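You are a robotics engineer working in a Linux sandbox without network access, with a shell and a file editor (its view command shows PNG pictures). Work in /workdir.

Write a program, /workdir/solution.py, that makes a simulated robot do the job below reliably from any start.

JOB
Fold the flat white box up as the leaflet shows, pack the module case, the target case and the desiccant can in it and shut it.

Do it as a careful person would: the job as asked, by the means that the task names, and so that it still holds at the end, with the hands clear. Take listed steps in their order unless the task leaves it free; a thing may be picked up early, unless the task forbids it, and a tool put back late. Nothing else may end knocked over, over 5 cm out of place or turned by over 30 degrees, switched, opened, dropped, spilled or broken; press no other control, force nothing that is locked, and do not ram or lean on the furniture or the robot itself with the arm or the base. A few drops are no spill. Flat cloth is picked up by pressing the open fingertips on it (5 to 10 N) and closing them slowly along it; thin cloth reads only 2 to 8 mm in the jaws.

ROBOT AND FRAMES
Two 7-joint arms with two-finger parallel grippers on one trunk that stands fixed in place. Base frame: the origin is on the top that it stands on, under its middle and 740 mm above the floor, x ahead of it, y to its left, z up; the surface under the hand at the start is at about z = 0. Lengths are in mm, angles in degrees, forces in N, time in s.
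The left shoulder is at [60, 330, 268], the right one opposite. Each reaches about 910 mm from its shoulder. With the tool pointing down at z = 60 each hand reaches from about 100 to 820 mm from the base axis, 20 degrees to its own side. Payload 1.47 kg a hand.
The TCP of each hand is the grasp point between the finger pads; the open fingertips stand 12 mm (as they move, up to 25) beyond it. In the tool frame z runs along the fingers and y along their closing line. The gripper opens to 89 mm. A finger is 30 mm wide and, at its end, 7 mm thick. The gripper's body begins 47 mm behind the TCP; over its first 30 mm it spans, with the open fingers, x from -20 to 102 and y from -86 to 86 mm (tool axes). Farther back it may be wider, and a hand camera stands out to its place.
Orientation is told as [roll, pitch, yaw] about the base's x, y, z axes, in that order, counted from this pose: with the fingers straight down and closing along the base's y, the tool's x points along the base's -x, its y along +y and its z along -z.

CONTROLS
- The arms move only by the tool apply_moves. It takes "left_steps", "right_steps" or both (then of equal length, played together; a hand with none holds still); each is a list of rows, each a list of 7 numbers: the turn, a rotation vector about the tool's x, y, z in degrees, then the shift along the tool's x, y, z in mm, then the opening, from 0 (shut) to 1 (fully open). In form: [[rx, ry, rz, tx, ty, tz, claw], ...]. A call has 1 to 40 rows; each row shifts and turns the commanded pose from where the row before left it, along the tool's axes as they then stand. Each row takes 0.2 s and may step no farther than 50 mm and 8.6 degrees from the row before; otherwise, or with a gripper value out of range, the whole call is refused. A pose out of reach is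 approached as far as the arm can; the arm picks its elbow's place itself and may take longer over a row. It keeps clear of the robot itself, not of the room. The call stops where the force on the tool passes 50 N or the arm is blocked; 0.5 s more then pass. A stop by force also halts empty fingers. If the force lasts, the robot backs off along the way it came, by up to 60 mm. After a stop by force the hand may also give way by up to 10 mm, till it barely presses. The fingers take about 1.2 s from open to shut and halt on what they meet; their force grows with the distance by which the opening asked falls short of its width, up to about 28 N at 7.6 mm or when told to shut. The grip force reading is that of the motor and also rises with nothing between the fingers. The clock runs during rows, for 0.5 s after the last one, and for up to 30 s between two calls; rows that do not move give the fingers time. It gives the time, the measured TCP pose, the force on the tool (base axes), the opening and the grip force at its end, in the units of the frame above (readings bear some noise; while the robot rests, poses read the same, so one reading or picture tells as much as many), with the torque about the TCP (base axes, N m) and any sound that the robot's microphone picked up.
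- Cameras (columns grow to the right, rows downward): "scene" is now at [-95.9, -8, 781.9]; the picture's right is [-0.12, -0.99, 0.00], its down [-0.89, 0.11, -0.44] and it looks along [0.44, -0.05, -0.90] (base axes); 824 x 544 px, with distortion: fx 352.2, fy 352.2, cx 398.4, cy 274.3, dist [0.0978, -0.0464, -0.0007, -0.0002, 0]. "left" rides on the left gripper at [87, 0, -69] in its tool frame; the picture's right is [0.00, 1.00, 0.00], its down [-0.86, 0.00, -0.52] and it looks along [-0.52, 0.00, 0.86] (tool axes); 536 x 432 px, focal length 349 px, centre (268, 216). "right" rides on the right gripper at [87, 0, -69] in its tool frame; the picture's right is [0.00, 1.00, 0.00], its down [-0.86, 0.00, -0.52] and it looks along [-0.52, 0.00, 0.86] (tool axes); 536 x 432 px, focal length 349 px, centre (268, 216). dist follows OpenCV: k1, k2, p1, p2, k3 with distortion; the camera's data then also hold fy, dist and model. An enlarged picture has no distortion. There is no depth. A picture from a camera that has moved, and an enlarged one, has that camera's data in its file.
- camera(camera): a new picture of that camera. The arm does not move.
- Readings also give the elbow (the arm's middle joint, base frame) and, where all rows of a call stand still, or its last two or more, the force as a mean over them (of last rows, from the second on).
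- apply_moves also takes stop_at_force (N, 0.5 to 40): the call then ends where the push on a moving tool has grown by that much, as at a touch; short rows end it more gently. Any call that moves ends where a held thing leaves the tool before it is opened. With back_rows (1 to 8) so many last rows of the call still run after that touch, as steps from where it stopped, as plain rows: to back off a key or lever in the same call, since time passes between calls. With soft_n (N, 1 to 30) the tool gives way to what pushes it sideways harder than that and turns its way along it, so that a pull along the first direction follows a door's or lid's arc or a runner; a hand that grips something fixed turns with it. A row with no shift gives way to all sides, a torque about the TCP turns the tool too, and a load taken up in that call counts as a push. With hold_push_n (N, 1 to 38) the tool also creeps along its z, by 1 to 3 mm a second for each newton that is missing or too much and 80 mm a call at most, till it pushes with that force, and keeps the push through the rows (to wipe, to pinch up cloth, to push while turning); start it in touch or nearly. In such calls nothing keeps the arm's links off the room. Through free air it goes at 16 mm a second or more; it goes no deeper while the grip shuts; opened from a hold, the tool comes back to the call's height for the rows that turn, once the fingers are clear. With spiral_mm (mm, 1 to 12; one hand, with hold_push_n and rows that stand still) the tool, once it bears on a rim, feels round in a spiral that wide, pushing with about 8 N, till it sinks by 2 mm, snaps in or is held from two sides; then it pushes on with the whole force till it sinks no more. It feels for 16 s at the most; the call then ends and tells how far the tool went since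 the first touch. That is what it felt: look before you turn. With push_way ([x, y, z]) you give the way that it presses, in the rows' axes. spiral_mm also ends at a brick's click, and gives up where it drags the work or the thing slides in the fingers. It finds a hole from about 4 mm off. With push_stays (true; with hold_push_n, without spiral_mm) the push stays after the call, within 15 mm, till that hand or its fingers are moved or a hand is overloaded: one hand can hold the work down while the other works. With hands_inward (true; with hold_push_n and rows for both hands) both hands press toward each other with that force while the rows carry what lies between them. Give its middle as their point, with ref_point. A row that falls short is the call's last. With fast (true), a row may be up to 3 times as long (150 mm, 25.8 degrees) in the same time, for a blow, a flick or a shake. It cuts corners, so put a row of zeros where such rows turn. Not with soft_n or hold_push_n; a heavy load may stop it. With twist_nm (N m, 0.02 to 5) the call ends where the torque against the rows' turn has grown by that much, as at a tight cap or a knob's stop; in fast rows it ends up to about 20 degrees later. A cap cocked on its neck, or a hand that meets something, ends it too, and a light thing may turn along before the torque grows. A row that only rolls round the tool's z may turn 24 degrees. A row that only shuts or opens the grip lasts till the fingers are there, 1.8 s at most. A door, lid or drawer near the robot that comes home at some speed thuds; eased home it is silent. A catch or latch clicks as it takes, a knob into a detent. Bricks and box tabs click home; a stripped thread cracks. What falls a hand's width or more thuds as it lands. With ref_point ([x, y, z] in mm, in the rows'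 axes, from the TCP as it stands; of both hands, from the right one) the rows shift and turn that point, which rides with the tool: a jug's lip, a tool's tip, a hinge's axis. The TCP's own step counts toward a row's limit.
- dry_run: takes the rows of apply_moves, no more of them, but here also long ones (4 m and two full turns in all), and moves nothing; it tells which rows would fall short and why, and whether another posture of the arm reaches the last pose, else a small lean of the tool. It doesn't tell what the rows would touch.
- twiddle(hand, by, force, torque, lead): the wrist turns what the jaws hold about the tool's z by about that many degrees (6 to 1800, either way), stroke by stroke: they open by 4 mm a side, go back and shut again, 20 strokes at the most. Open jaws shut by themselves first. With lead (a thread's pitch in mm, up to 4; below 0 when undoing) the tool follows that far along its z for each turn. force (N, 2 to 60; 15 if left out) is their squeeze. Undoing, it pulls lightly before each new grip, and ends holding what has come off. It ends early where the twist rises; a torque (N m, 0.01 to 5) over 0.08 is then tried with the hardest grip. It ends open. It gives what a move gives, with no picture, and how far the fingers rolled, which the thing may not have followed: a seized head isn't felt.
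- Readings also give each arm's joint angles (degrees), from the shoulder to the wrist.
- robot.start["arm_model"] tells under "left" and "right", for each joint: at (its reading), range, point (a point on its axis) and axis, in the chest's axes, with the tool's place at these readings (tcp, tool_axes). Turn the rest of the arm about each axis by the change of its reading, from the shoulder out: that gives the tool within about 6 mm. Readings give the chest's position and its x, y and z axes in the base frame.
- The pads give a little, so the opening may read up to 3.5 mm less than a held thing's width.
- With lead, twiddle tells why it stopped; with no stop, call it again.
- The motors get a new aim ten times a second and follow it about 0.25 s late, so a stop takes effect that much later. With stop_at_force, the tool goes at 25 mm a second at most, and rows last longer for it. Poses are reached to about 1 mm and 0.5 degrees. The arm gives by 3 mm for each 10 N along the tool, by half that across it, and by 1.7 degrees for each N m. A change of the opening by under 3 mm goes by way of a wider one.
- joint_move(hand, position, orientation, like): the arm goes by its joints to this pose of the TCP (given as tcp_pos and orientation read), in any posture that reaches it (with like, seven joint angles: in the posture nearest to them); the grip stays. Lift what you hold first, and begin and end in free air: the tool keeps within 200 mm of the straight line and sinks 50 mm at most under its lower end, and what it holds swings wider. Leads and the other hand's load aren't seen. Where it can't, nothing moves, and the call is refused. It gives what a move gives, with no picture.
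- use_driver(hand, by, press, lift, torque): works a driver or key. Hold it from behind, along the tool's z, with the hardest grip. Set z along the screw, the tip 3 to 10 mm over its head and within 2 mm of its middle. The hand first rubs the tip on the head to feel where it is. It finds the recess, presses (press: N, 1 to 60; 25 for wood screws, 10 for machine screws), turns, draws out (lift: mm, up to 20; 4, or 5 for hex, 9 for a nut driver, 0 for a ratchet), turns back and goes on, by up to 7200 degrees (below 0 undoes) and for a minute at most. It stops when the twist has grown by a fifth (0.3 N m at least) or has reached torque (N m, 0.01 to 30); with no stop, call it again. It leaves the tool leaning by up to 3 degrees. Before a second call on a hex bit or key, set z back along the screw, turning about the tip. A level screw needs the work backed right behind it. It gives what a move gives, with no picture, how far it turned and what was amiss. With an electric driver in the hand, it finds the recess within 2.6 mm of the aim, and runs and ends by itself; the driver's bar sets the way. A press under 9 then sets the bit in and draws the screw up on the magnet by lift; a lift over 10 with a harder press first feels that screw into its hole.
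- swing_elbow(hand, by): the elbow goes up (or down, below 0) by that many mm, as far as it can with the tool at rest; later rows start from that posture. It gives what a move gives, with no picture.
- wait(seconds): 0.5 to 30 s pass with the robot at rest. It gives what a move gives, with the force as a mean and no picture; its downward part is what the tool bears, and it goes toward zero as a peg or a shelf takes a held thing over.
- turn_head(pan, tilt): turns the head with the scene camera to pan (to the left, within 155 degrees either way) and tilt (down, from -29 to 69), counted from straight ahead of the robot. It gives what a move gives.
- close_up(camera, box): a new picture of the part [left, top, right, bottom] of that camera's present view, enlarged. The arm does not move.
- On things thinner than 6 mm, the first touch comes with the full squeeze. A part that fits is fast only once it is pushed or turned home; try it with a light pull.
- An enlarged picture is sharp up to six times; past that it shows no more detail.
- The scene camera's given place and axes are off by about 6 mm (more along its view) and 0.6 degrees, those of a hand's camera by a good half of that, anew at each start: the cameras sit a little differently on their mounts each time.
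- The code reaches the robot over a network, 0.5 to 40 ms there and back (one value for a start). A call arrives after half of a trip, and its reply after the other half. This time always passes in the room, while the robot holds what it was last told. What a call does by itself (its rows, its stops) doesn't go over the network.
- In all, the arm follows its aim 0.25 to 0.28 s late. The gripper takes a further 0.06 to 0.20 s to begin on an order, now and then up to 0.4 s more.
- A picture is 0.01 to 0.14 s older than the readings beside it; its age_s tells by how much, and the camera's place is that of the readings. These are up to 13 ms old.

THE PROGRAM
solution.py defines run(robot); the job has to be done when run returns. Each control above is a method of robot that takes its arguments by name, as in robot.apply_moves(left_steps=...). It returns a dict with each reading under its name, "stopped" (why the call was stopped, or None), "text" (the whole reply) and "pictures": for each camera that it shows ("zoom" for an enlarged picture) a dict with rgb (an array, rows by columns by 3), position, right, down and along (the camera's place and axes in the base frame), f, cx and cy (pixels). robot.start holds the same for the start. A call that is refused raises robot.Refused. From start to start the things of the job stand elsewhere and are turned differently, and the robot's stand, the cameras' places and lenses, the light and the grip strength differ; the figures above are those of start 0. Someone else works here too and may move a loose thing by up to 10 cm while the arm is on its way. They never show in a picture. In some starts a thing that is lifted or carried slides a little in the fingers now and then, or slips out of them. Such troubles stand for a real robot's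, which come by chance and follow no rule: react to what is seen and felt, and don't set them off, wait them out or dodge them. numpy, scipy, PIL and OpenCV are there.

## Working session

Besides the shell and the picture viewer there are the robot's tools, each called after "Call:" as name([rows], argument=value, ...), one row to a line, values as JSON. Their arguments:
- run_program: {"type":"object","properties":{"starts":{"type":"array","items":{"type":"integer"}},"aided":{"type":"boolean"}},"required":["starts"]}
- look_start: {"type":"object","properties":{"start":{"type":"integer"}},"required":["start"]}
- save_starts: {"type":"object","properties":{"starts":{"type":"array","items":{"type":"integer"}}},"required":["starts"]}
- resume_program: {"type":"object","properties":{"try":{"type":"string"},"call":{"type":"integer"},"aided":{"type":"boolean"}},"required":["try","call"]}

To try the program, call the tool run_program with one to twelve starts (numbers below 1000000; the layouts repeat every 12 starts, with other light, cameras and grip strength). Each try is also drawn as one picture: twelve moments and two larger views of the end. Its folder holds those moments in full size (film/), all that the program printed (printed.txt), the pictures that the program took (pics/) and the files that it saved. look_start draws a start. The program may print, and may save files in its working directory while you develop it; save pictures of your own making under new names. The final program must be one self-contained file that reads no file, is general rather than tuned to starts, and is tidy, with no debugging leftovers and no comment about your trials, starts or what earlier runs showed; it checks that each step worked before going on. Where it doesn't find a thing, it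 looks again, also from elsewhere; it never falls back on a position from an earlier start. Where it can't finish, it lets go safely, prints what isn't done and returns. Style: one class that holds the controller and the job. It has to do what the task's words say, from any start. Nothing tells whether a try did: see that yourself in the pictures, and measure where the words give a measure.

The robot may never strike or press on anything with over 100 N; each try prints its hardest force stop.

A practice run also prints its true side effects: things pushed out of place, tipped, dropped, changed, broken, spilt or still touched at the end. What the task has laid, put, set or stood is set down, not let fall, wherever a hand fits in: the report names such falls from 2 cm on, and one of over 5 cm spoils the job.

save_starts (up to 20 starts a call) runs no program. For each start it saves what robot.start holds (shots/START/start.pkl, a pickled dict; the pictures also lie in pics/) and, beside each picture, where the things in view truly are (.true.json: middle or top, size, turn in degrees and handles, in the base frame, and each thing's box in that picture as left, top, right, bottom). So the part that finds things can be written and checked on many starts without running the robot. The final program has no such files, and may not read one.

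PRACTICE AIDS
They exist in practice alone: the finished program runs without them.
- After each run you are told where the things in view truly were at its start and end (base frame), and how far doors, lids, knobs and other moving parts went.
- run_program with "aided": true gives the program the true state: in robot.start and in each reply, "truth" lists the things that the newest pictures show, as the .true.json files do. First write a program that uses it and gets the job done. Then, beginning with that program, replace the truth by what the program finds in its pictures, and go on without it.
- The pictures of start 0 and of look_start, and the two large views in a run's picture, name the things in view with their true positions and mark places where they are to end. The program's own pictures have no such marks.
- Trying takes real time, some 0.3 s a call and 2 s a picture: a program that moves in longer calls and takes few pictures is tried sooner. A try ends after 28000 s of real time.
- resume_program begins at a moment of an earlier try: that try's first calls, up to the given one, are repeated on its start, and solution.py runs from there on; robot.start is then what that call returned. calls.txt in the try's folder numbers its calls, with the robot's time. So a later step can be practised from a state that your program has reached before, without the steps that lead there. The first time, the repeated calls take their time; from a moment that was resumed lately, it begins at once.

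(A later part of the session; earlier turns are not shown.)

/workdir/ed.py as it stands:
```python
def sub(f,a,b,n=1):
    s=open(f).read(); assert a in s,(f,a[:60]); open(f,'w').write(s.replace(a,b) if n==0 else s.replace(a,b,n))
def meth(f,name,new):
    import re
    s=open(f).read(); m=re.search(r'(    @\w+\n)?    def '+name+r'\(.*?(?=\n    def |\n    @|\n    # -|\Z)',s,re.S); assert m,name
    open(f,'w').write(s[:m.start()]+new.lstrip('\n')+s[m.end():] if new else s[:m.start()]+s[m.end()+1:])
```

```bash
cd /workdir; cat tr.sh; ./tr.sh 062 | cut -c1-230; grep -h SHORT runs/062_start*/log.txt | cut -c1-200
```

```text
#!/bin/bash
# tr.sh run : troubles and stops of every start, with the step they came in
for d in runs/$1_start*; do echo "== ${d#*start} $(tail -1 $d/log.txt) $(tail -1 $d/printed.txt | cut -c1-50)"; awk '/STEP/{s=$4 $5} /TROUBLE|passed its limit|REFUSED|Traceback|Error|ELBOW|SHORT|blocked/{print s, $0}' $d/log.txt | sed 's/  */ /g; s/the force on the tool passed its l[imt]*/LIMIT/; s/\[ /[/g; s/ l at\[.*//' | cut -c1-${2:-130} | head -${3:-8}; done
== 36 END 406 Stopped because the right hand was held up: stoppe
lift_front() <314> stopped in row 1 (left hand): LIMIT at 50 N 
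lift_front() [314 524s] TROUBLE the right hand was held up: stopped in row 1 (left hand): LIMIT at[27. 26. 4.2] F[-1.6 1. 4. ] w0.
lift_front() <356> stopped in row 1 (left hand): LIMIT at 50 N 
lift_front() [356 580s] TROUBLE the right hand was held up: stopped in row 1 (left hand): LIMIT at[25.7 26. 3.9] F[-1.5 0.8 3.2] w
lift_front() <397> stopped in row 1 (left hand): LIMIT at 50 N 
lift_front() [397 636s] TROUBLE the right hand was held up: stopped in row 1 (left hand): LIMIT at[24.6 25.8 3.9] F[-2. 0.9 5.1] w
== 37 END 540 Stopped because the left hand was held up: the arm
fold_wing(-1,) <459> SHORT [('left', array([63. , -0.8, 49.4]), [1.1, -36.0, 53.4, 134.5, 30.0, 71.4, 37.2])]
fold_wing(-1,) [459 740s] TROUBLE the left hand was held up: the arm fell short
fold_wing(-1,) <494> SHORT [('left', array([68.6, 0.1, 47. ]), [6.8, -30.6, 49.1, 134.7, 24.5, 68.5, 41.0])]
fold_wing(-1,) [494 786s] TROUBLE the left hand was held up: the arm fell short
fold_wing(-1,) <529> SHORT [('left', array([71., -2., 47.]), [13.9, -26.8, 43.7, 135.0, 19.6, 66.1, 45.2])]
fold_wing(-1,) [529 833s] TROUBLE the left hand was held up: the arm fell short
== 38 END 554 Stopped because the left hand was held up: the arm
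fold_wing(-1,) <473> SHORT [('left', array([71. , 2.1, 48.8]), [-0.6, -36.2, 55.3, 133.6, 30.5, 71.5, 38.3])]
fold_wing(-1,) [473 772s] TROUBLE the left hand was held up: the arm fell short
fold_wing(-1,) <508> SHORT [('left', array([72.5, -1.4, 46.4]), [6.3, -30.0, 50.9, 133.9, 24.7, 68.2, 43.6])]
fold_wing(-1,) [508 818s] TROUBLE the left hand was held up: the arm fell short
fold_wing(-1,) <544> SHORT [('left', array([73.3, -0.5, 48.2]), [12.4, -27.1, 45.7, 134.2, 20.9, 66.7, 46.2])]
fold_wing(-1,) [544 867s] TROUBLE the left hand was held up: the arm fell short
== 39 END 544 Stopped because the left hand was held up: the arm
fold_wing(-1,) <464> SHORT [('left', array([65.6, -0.5, 47.6]), [0.7, -35.1, 53.8, 134.1, 29.3, 71.2, 38.1])]
fold_wing(-1,) [464 760s] TROUBLE the left hand was held up: the arm fell short
fold_wing(-1,) <499> SHORT [('left', array([70.5, -1.9, 48. ]), [6.7, -30.0, 49.3, 134.2, 24.2, 68.4, 41.6])]
fold_wing(-1,) [499 808s] TROUBLE the left hand was held up: the arm fell short
fold_wing(-1,) <534> SHORT [('left', array([67.7, -0.7, 47.2]), [14.1, -27.6, 43.7, 135.4, 20.5, 66.4, 44.8])]
fold_wing(-1,) [534 856s] TROUBLE the left hand was held up: the arm fell short
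== 40 END 640 Stopped because the left hand was held up: the arm
fold_wing(1,) [480 798s] TROUBLE the doubled wing is not between the fingers
fold_wing(-1,) <556> SHORT [('left', array([71.5, -4. , 48.4]), [0.1, -32.3, 54.4, 132.7, 27.3, 70.0, 37.0])]
fold_wing(-1,) [556 913s] TROUBLE the left hand was held up: the arm fell short
fold_wing(-1,) <593> SHORT [('left', array([66.9, -2.2, 48.3]), [7.1, -29.4, 49.2, 133.9, 23.7, 68.1, 40.6])]
fold_wing(-1,) [593 962s] TROUBLE the left hand was held up: the arm fell short
fold_wing(-1,) <629> SHORT [('left', array([69.3, -1.8, 47.1]), [13.7, -26.0, 43.7, 134.5, 19.4, 66.0, 43.7])]
fold_wing(-1,) [629 1010s] TROUBLE the left hand was held up: the arm fell short
== 41 END 570 Stopped because the left hand was held up: the arm
fold_wing(-1,) <489> SHORT [('left', array([65.3, -1.8, 45.4]), [0.2, -35.8, 54.7, 134.4, 30.4, 71.1, 38.0])]
fold_wing(-1,) [489 801s] TROUBLE the left hand was held up: the arm fell short
fold_wing(-1,) <523> SHORT [('left', array([71.8, -0.5, 49.7]), [6.3, -31.2, 49.4, 134.6, 25.2, 68.7, 40.8])]
fold_wing(-1,) [523 846s] TROUBLE the left hand was held up: the arm fell short
fold_wing(-1,) <559> SHORT [('left', array([71.4, -2.3, 46.1]), [13.8, -26.5, 43.9, 134.8, 19.8, 66.5, 45.2])]
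fold_wing(-1,) [559 893s] TROUBLE the left hand was held up: the arm fell short
== 42 END 560 Stopped because the left hand was held up: the arm
fold_wing(-1,) <480> SHORT [('left', array([65.1, -2.6, 49.2]), [1.8, -35.3, 52.8, 134.5, 29.0, 70.9, 36.0])]
fold_wing(-1,) [480 792s] TROUBLE the left hand was held up: the arm fell short
fold_wing(-1,) <515> SHORT [('left', array([70.2, -3.3, 47.3]), [7.6, -30.0, 48.6, 134.7, 23.7, 68.0, 40.0])]
fold_wing(-1,) [515 838s] TROUBLE the left hand was held up: the arm fell short
fold_wing(-1,) <550> SHORT [('left', array([71.6, -4.4, 45.8]), [14.0, -26.8, 43.5, 135.2, 19.8, 66.1, 43.4])]
fold_wing(-1,) [550 885s] TROUBLE the left hand was held up: the arm fell short
== 43 END 552 Stopped because the left hand was held up: the arm
fold_wing(-1,) <470> SHORT [('left', array([66. , 0.4, 48.7]), [1.3, -36.1, 53.6, 134.6, 30.0, 71.2, 38.7])]
fold_wing(-1,) [470 772s] TROUBLE the left hand was held up: the arm fell short
fold_wing(-1,) <506> SHORT [('left', array([69.2, 0.4, 48.3]), [7.4, -31.1, 48.8, 134.9, 25.1, 68.6, 41.6])]
fold_wing(-1,) [506 821s] TROUBLE the left hand was held up: the arm fell short
fold_wing(-1,) <541> SHORT [('left', array([74.5, -0.6, 46.1]), [13.7, -26.7, 43.9, 134.9, 19.8, 66.4, 45.6])]
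fold_wing(-1,) [541 867s] TROUBLE the left hand was held up: the arm fell short
== 44 END 581 Stopped because the left hand was held up: the arm
fold_wing(-1,) <502> SHORT [('left', array([66.5, -0.8, 47.2]), [0.1, -35.8, 54.4, 134.2, 30.3, 71.3, 37.0])]
fold_wing(-1,) [502 829s] TROUBLE the left hand was held up: the arm fell short
fold_wing(-1,) <536> SHORT [('left', array([72.8, -1.4, 47.5]), [6.4, -30.2, 49.5, 134.3, 24.6, 68.4, 40.8])]
fold_wing(-1,) [536 875s] TROUBLE the left hand was held up: the arm fell short
fold_wing(-1,) <571> SHORT [('left', array([73.1, -2.2, 47.6]), [13.6, -26.9, 43.9, 134.8, 20.1, 66.3, 44.2])]
fold_wing(-1,) [571 921s] TROUBLE the left hand was held up: the arm fell short
== 45 END 214 Stopped because the box was not found. Not done: f
fold_sides() [133 194s] TROUBLE the box was not found
fold_sides() [170 244s] TROUBLE the box was not found
fold_sides() [206 295s] TROUBLE the box was not found
== 46 END 617 Stopped because the left hand was held up: the arm
fold_wing(-1,) <535> SHORT [('left', array([66.5, -0.2, 47.5]), [2.0, -37.2, 52.8, 135.5, 30.5, 71.7, 37.6])]
fold_wing(-1,) [535 876s] TROUBLE the left hand was held up: the arm fell short
fold_wing(-1,) <570> SHORT [('left', array([70.1, -0.2, 48.6]), [8.4, -32.2, 47.9, 135.7, 25.2, 69.1, 42.0])]
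fold_wing(-1,) [570 922s] TROUBLE the left hand was held up: the arm fell short
fold_wing(-1,) <606> SHORT [('left', array([68.4, -0.6, 47.8]), [14.8, -29.5, 43.3, 136.4, 21.4, 67.3, 45.0])]
fold_wing(-1,) [606 969s] TROUBLE the left hand was held up: the arm fell short
== 47 END 793 The box is folded, packed and shut.
lock_front() [334 547s] TROUBLE the rolled wall is not between the fingers
  <459> SHORT [('left', array([63. , -0.8, 49.4]), [1.1, -36.0, 53.4, 134.5, 30.0, 71.4, 37.2])]
  <494> SHORT [('left', array([68.6,  0.1, 47. ]), [6.8, -30.6, 49.1, 134.7, 24.5, 68.5, 41.0])]
  <529> SHORT [('left', array([71., -2., 47.]), [13.9, -26.8, 43.7, 135.0, 19.6, 66.1, 45.2])]
  <473> SHORT [('left', array([71. ,  2.1, 48.8]), [-0.6, -36.2, 55.3, 133.6, 30.5, 71.5, 38.3])]
  <508> SHORT [('left', array([72.5, -1.4, 46.4]), [6.3, -30.0, 50.9, 133.9, 24.7, 68.2, 43.6])]
  <544> SHORT [('left', array([73.3, -0.5, 48.2]), [12.4, -27.1, 45.7, 134.2, 20.9, 66.7, 46.2])]
  <464> SHORT [('left', array([65.6, -0.5, 47.6]), [0.7, -35.1, 53.8, 134.1, 29.3, 71.2, 38.1])]
  <499> SHORT [('left', array([70.5, -1.9, 48. ]), [6.7, -30.0, 49.3, 134.2, 24.2, 68.4, 41.6])]
  <534> SHORT [('left', array([67.7, -0.7, 47.2]), [14.1, -27.6, 43.7, 135.4, 20.5, 66.4, 44.8])]
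  <556> SHORT [('left', array([71.5, -4. , 48.4]), [0.1, -32.3, 54.4, 132.7, 27.3, 70.0, 37.0])]
  <593> SHORT [('left', array([66.9, -2.2, 48.3]), [7.1, -29.4, 49.2, 133.9, 23.7, 68.1, 40.6])]
  <629> SHORT [('left', array([69.3, -1.8, 47.1]), [13.7, -26.0, 43.7, 134.5, 19.4, 66.0, 43.7])]
  <489> SHORT [('left', array([65.3, -1.8, 45.4]), [0.2, -35.8, 54.7, 134.4, 30.4, 71.1, 38.0])]
  <523> SHORT [('left', array([71.8, -0.5, 49.7]), [6.3, -31.2, 49.4, 134.6, 25.2, 68.7, 40.8])]
  <559> SHORT [('left', array([71.4, -2.3, 46.1]), [13.8, -26.5, 43.9, 134.8, 19.8, 66.5, 45.2])]
  <480> SHORT [('left', array([65.1, -2.6, 49.2]), [1.8, -35.3, 52.8, 134.5, 29.0, 70.9, 36.0])]
  <515> SHORT [('left', array([70.2, -3.3, 47.3]), [7.6, -30.0, 48.6, 134.7, 23.7, 68.0, 40.0])]
  <550> SHORT [('left', array([71.6, -4.4, 45.8]), [14.0, -26.8, 43.5, 135.2, 19.8, 66.1, 43.4])]
  <470> SHORT [('left', array([66. ,  0.4, 48.7]), [1.3, -36.1, 53.6, 134.6, 30.0, 71.2, 38.7])]
  <506> SHORT [('left', array([69.2,  0.4, 48.3]), [7.4, -31.1, 48.8, 134.9, 25.1, 68.6, 41.6])]
  <541> SHORT [('left', array([74.5, -0.6, 46.1]), [13.7, -26.7, 43.9, 134.9, 19.8, 66.4, 45.6])]
  <502> SHORT [('left', array([66.5, -0.8, 47.2]), [0.1, -35.8, 54.4, 134.2, 30.3, 71.3, 37.0])]
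  <536> SHORT [('left', array([72.8, -1.4, 47.5]), [6.4, -30.2, 49.5, 134.3, 24.6, 68.4, 40.8])]
  <571> SHORT [('left', array([73.1, -2.2, 47.6]), [13.6, -26.9, 43.9, 134.8, 20.1, 66.3, 44.2])]
  <535> SHORT [('left', array([66.5, -0.2, 47.5]), [2.0, -37.2, 52.8, 135.5, 30.5, 71.7, 37.6])]
  <570> SHORT [('left', array([70.1, -0.2, 48.6]), [8.4, -32.2, 47.9, 135.7, 25.2, 69.1, 42.0])]
  <606> SHORT [('left', array([68.4, -0.6, 47.8]), [14.8, -29.5, 43.3, 136.4, 21.4, 67.3, 45.0])]
```

```bash
cd /workdir && cat lg.sh; sed -n '/STEP fold_wing/,$p' runs/062_start37/log.txt | cut -c1-210 | sed 's/LS=.*IW=[0-9]* //' | head -70
```

```text
#!/bin/bash
# lg.sh run start [from-pattern] [width]
grep -vE "swing|can: row [0-9]*$" runs/$1_start$2/log.txt | sed -n "/${3:-.}/,\$p" | sed 's/  */ /g; s/the force on the tool passed its limit/LIMIT/; s/\[ /[/g; s/ [A-Z]*?//g; s/ [LR][SFB]=[-0-9]*//g; s/out of reach, approached as far as the arm can/OOR/' | cut -c1-${4:-150}
[381 607s] STEP fold_wing (1,) | BW=23 LID? LW? [257, -67, 2] 0.0 0
[385 611s] located [259.1 -66.5  -0. ] 0.90 | RS=89 LF=90 RF=90 RB=83 FW=89 WT=83 IW=96 BW=22 LS? LB? [257, -67, 2] 0.0 0
  <388> swing right 40 [259.1 -63.7  84.6] [72.6, -19.4, -24.4, 168.3, 23.8, 15.0, 25.9] by 23 from J3 -24.4 0.8s [0.1 0.  0. ]
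  <388> right hand out of reach, approached as far as the arm can: row 1
[396 624s] pin 3 [3, 21, 18, 29] r at[ 1.7 10.2  3. ] F[-3.5 -3.7 28.9] w0.1 | BW=23 LW? RW? [258, -67, 1] 0.0 0
[398 624s] pin 0 [29] r at[ 1.7 10.2  3. ] F[-3.5 -3.7 28.9] w0.1 | BW=23 LW? RW? [258, -67, 1] 0.0 0
[405 641s] fetched l at[ 44.6  62.8 208.3] F[0.5 0.1 0.1] w50.1 | BW=83 LID=7 LW? RW? [258, -67, 1] 0.0 0
[408 647s] pinched the wing l at[105.2  87.4 161. ] F[-0.1  0.3  0.1] w3.2 | BW=84 LID? LW? [258, -67, 1] 0.0 0
[409 651s] twist l at[ 76.7  64.1 160.8] F[-3.9  1.1  0.9] w3.2 | BW=82 RW=99 LID? LW? [258, -67, 1] 0.0 0
[414 661s] pin 1 [22, 30] r at[ 3.1 11.2  2.9] F[-2.3 -2.8 30.5] w0.1 | BW=38 RW=56 LW? FL? [259, -67, 1] -1.0 0
[418 672s] fetched l at[ 43.5  61.6 206.3] F[0.3 1.  0.1] w49.5 | BW=84 RW=56 LID? LW? [259, -66, 1] -1.0 0
  <419> swing left 113 [350.6  13.8 228.4] [-33.0, -26.7, 71.3, 123.1, 27.1, 68.8, 73.3]
[421 679s] round l at[ 95.   94.2 160.4] F[0.3 0.6 0.8] w36.9 | BW=84 RW=56 LID? LW? [259, -66, 1] -1.0 0
[422 680s] round l at[ 90.8  92.4 160.5] F[ 2.8 -0.1  0.7] w21.4 | BW=84 RW=66 LID? LW? [259, -66, 1] -1.0 0
[423 682s] round l at[ 87.9  86.8 160.9] F[ 7.1  1.1 -1.2] w23.0 | BW=85 RW=102 LID? LW? [259, -66, 1] -1.0 0
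[424 684s] round l at[ 76.6  80.1 161.2] F[5.6 0.1 0.6] w23.3 | BW=84 LID=6 RW=132 LF? LW? [258, -66, 1] 0.0 0
[425 685s] round l at[ 67.4  77.1 160.5] F[3.4 0.6 0.3] w23.7 | BW=84 LID=6 RW=137 LF? LW? [258, -66, 1] 0.0 0
[427 693s] pinched the doubled wing l at[ 69.8  83.3 159.2] F[-2.1  1.1  1.4] w6.7 | BW=84 LID=7 RW=172 LF? LW? [259, -66, 1] -1.0 0
  <432> swing left 5 [319.4 328.3 252.7] [-32.8, -49.7, 24.9, 148.7, 19.4, 78.7, 45.3]
[434 708s] STEP fold_wing (-1,) | BW=37 LW? RW? [259, -66, 2] -1.0 0
[438 712s] located [260.8 -64.8  -0.8] 0.86 | RS=88 RF=90 RB=83 FW=89 WT=83 IW=96 BW=37 RW=103 LS? LF? LB? [259, -66, 2] -1.0 0
  <441> swing right 39 [259.9 -62.2  86.9] [72.0, -19.7, -23.6, 168.2, 22.8, 15.0, 27.8] by 23 from J3 -23.6 0.8s [0.1 0.2 0.3]
  <441> right hand out of reach, approached as far as the arm can: row 1
[452 727s] pin 6 [11, 25, 24, 21, 36, 19, 28] r at[ 0.2 10.8  2.9] F[-0.9 -0.7 27.5] w0.0 | BW=37 LW? RW? [260, -66, 1] -1.0 0
[454 727s] pin 0 [28] r at[ 0.2 10.8  2.9] F[-0.9 -0.7 27.5] w0.0 | BW=37 LW? RW? [260, -66, 1] -1.0 0
[458 738s] fetched l at[ 44.2  62.7 209. ] F[-0.4  0.6 -0.4] w50.3 | BW=84 RW=103 LID? LW? [260, -65, 1] -1.0 0
  <459> swing left 109 [219.2  -0.7 232.2] [1.1, -36.0, 53.4, 134.5, 30.0, 71.4, 37.2]
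  <459> left hand out of reach, approached as far as the arm can: row 8 (row 8: the arm would meet the other arm; short by 4.0 mm and 0.0 degrees)
  <459> SHORT [('left', array([63. , -0.8, 49.4]), [1.1, -36.0, 53.4, 134.5, 30.0, 71.4, 37.2])]
[459 740s] TROUBLE the left hand was held up: the arm fell short l at[-42.5  63.5 209.4] F[ 0.4 -0.1  0.9] w50.3 r at[ 0.3 10.8  2.9] F[-0.4 -0.2 26.8] w0.0 | LS=88 RS=88 LF=90 RF=90 LB=89 RB=89 FW=89 WT=83 IW=
  <467> swing left 30 [321.7 329.1 281.8] [-26.6, -47.0, 19.4, 144.0, 14.0, 81.5, 49.4]
[472 758s] located [261.2 -64.9  -0.9] 0.81 | RS=88 RF=90 RB=83 FW=89 WT=83 IW=96 BW=37 RW=103 LS? LF? LB? [260, -66, 2] -1.0 0
[475 760s] located [261.2 -64.7  -0.9] 0.86 | RS=88 RF=90 RB=83 FW=89 WT=83 IW=96 BW=37 RW=103 LS? LF? LB? [260, -66, 2] -1.0 0
[487 774s] pin 5 [6, 10, 20, 22, 29, 26] r at[-0.2 11.5  3. ] F[-2.  -1.6 26.2] w0.0 | BW=37 LW? RW? [260, -65, 1] -1.0 0
[489 774s] pin 0 [26] r at[-0.2 11.5  3. ] F[-2.  -1.6 26.2] w0.0 | BW=37 LW? RW? [260, -65, 1] -1.0 0
[493 784s] fetched l at[ 46.5  63.4 207.5] F[0.1 1.1 0.9] w50.1 | BW=84 RW=103 LID? LW? [260, -65, 1] -1.0 0
  <494> left hand out of reach, approached as far as the arm can: row 8 (row 8: the arm would meet the other arm; short by 9.0 mm and 0.0 degrees)
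  <494> SHORT [('left', array([68.6,  0.1, 47. ]), [6.8, -30.6, 49.1, 134.7, 24.5, 68.5, 41.0])]
[494 786s] TROUBLE the left hand was held up: the arm fell short l at[-37.   64.7 207. ] F[0.1 0.4 0.3] w50.1 r at[-0.  11.7  3. ] F[-0.2 -0.7 25.8] w0.0 | 
[507 804s] located [261.7 -64.3  -1.1] 0.81 | RS=88 RF=90 RB=83 FW=89 WT=83 IW=96 BW=37 RW=103 LS? LF? LB? [260, -65, 2] -1.0 0
[510 807s] located [261.5 -64.4  -1.1] 0.85 | RS=88 RF=90 RB=83 FW=89 WT=83 IW=96 BW=37 RW=103 LS? LF? LB? [260, -65, 2] -1.0 0
[522 820s] pin 5 [8, 12, 16, 22, 28, 26] r at[1.4 9.8 3. ] F[-1.8 -3.1 26.1] w0.0 | BW=37 LW? RW? [260, -65, 1] -1.0 0
[524 820s] pin 0 [26] r at[1.4 9.8 3. ] F[-1.8 -3.1 26.1] w0.0 | BW=37 LW? RW? [260, -65, 1] -1.0 0
[528 831s] fetched l at[ 46.2  64.  208. ] F[ 0.1  0.6 -0.9] w49.6 | BW=84 RW=103 LID? LW? [260, -65, 1] -1.0 0
  <529> left hand out of reach, approached as far as the arm can: row 8 (row 8: the arm would meet the other arm; short by 9.0 mm and 0.0 degrees)
  <529> SHORT [('left', array([71., -2., 47.]), [13.9, -26.8, 43.7, 135.0, 19.6, 66.1, 45.2])]
[529 833s] TROUBLE the left hand was held up: the arm fell short l at[-34.3  62.9 206.9] F[ 0.5 -0.1  0. ] w49.6 r at[ 1.6 10.2  3. ] F[-0.2 -2.7 26.4] w0.0 | LS=88 RS=88 LF=90 RF=90 LB=89 RB=89 FW=89 WT=83 IW=
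END 540
```

```bash
cd /workdir && grep -n -B2 -A6 'pin("right"' e70.py | cut -c1-200
```

```text
147-''')
148-sub('p4_rest.py','self.hold_front(*self.work[:2] + LID_SHIFT)','self.hold_front(*self.work[:2] + LID_SHIFT, 8)')
149:sub('p4_rest.py','''            self.pin("right", 0, -35, tool(180, 0, -12), 24)
150:        self.travel(hand, pad(22, 8, -15), 210)''','''            self.pin("right", 0, 10, tool(180, 0, -21), 28)
151-        self.press("right", 28)
152-        self.travel(hand, pad(22, 8, -15), 190)''')
153-sub('p4_rest.py','''        round_tip = (-10, (24, 17)), (-10, (12, 22)), (-12, (0, 25)), (-16, (-14, 21)), (-24, (-24, 10))
154-        for rear, front in round_tip:
155-            self.move(hand, astride(rear, front, 160), step=2, angle=4)
156-        self.pinch(hand, 2 * CARD, "the doubled wing", 2)''','''        round_tip = (-10, (23, 16)), (-12, (5, 15)), (-17, (-7, 20)), (-25, (-22, 22)), (-32, (-32, 22))
```

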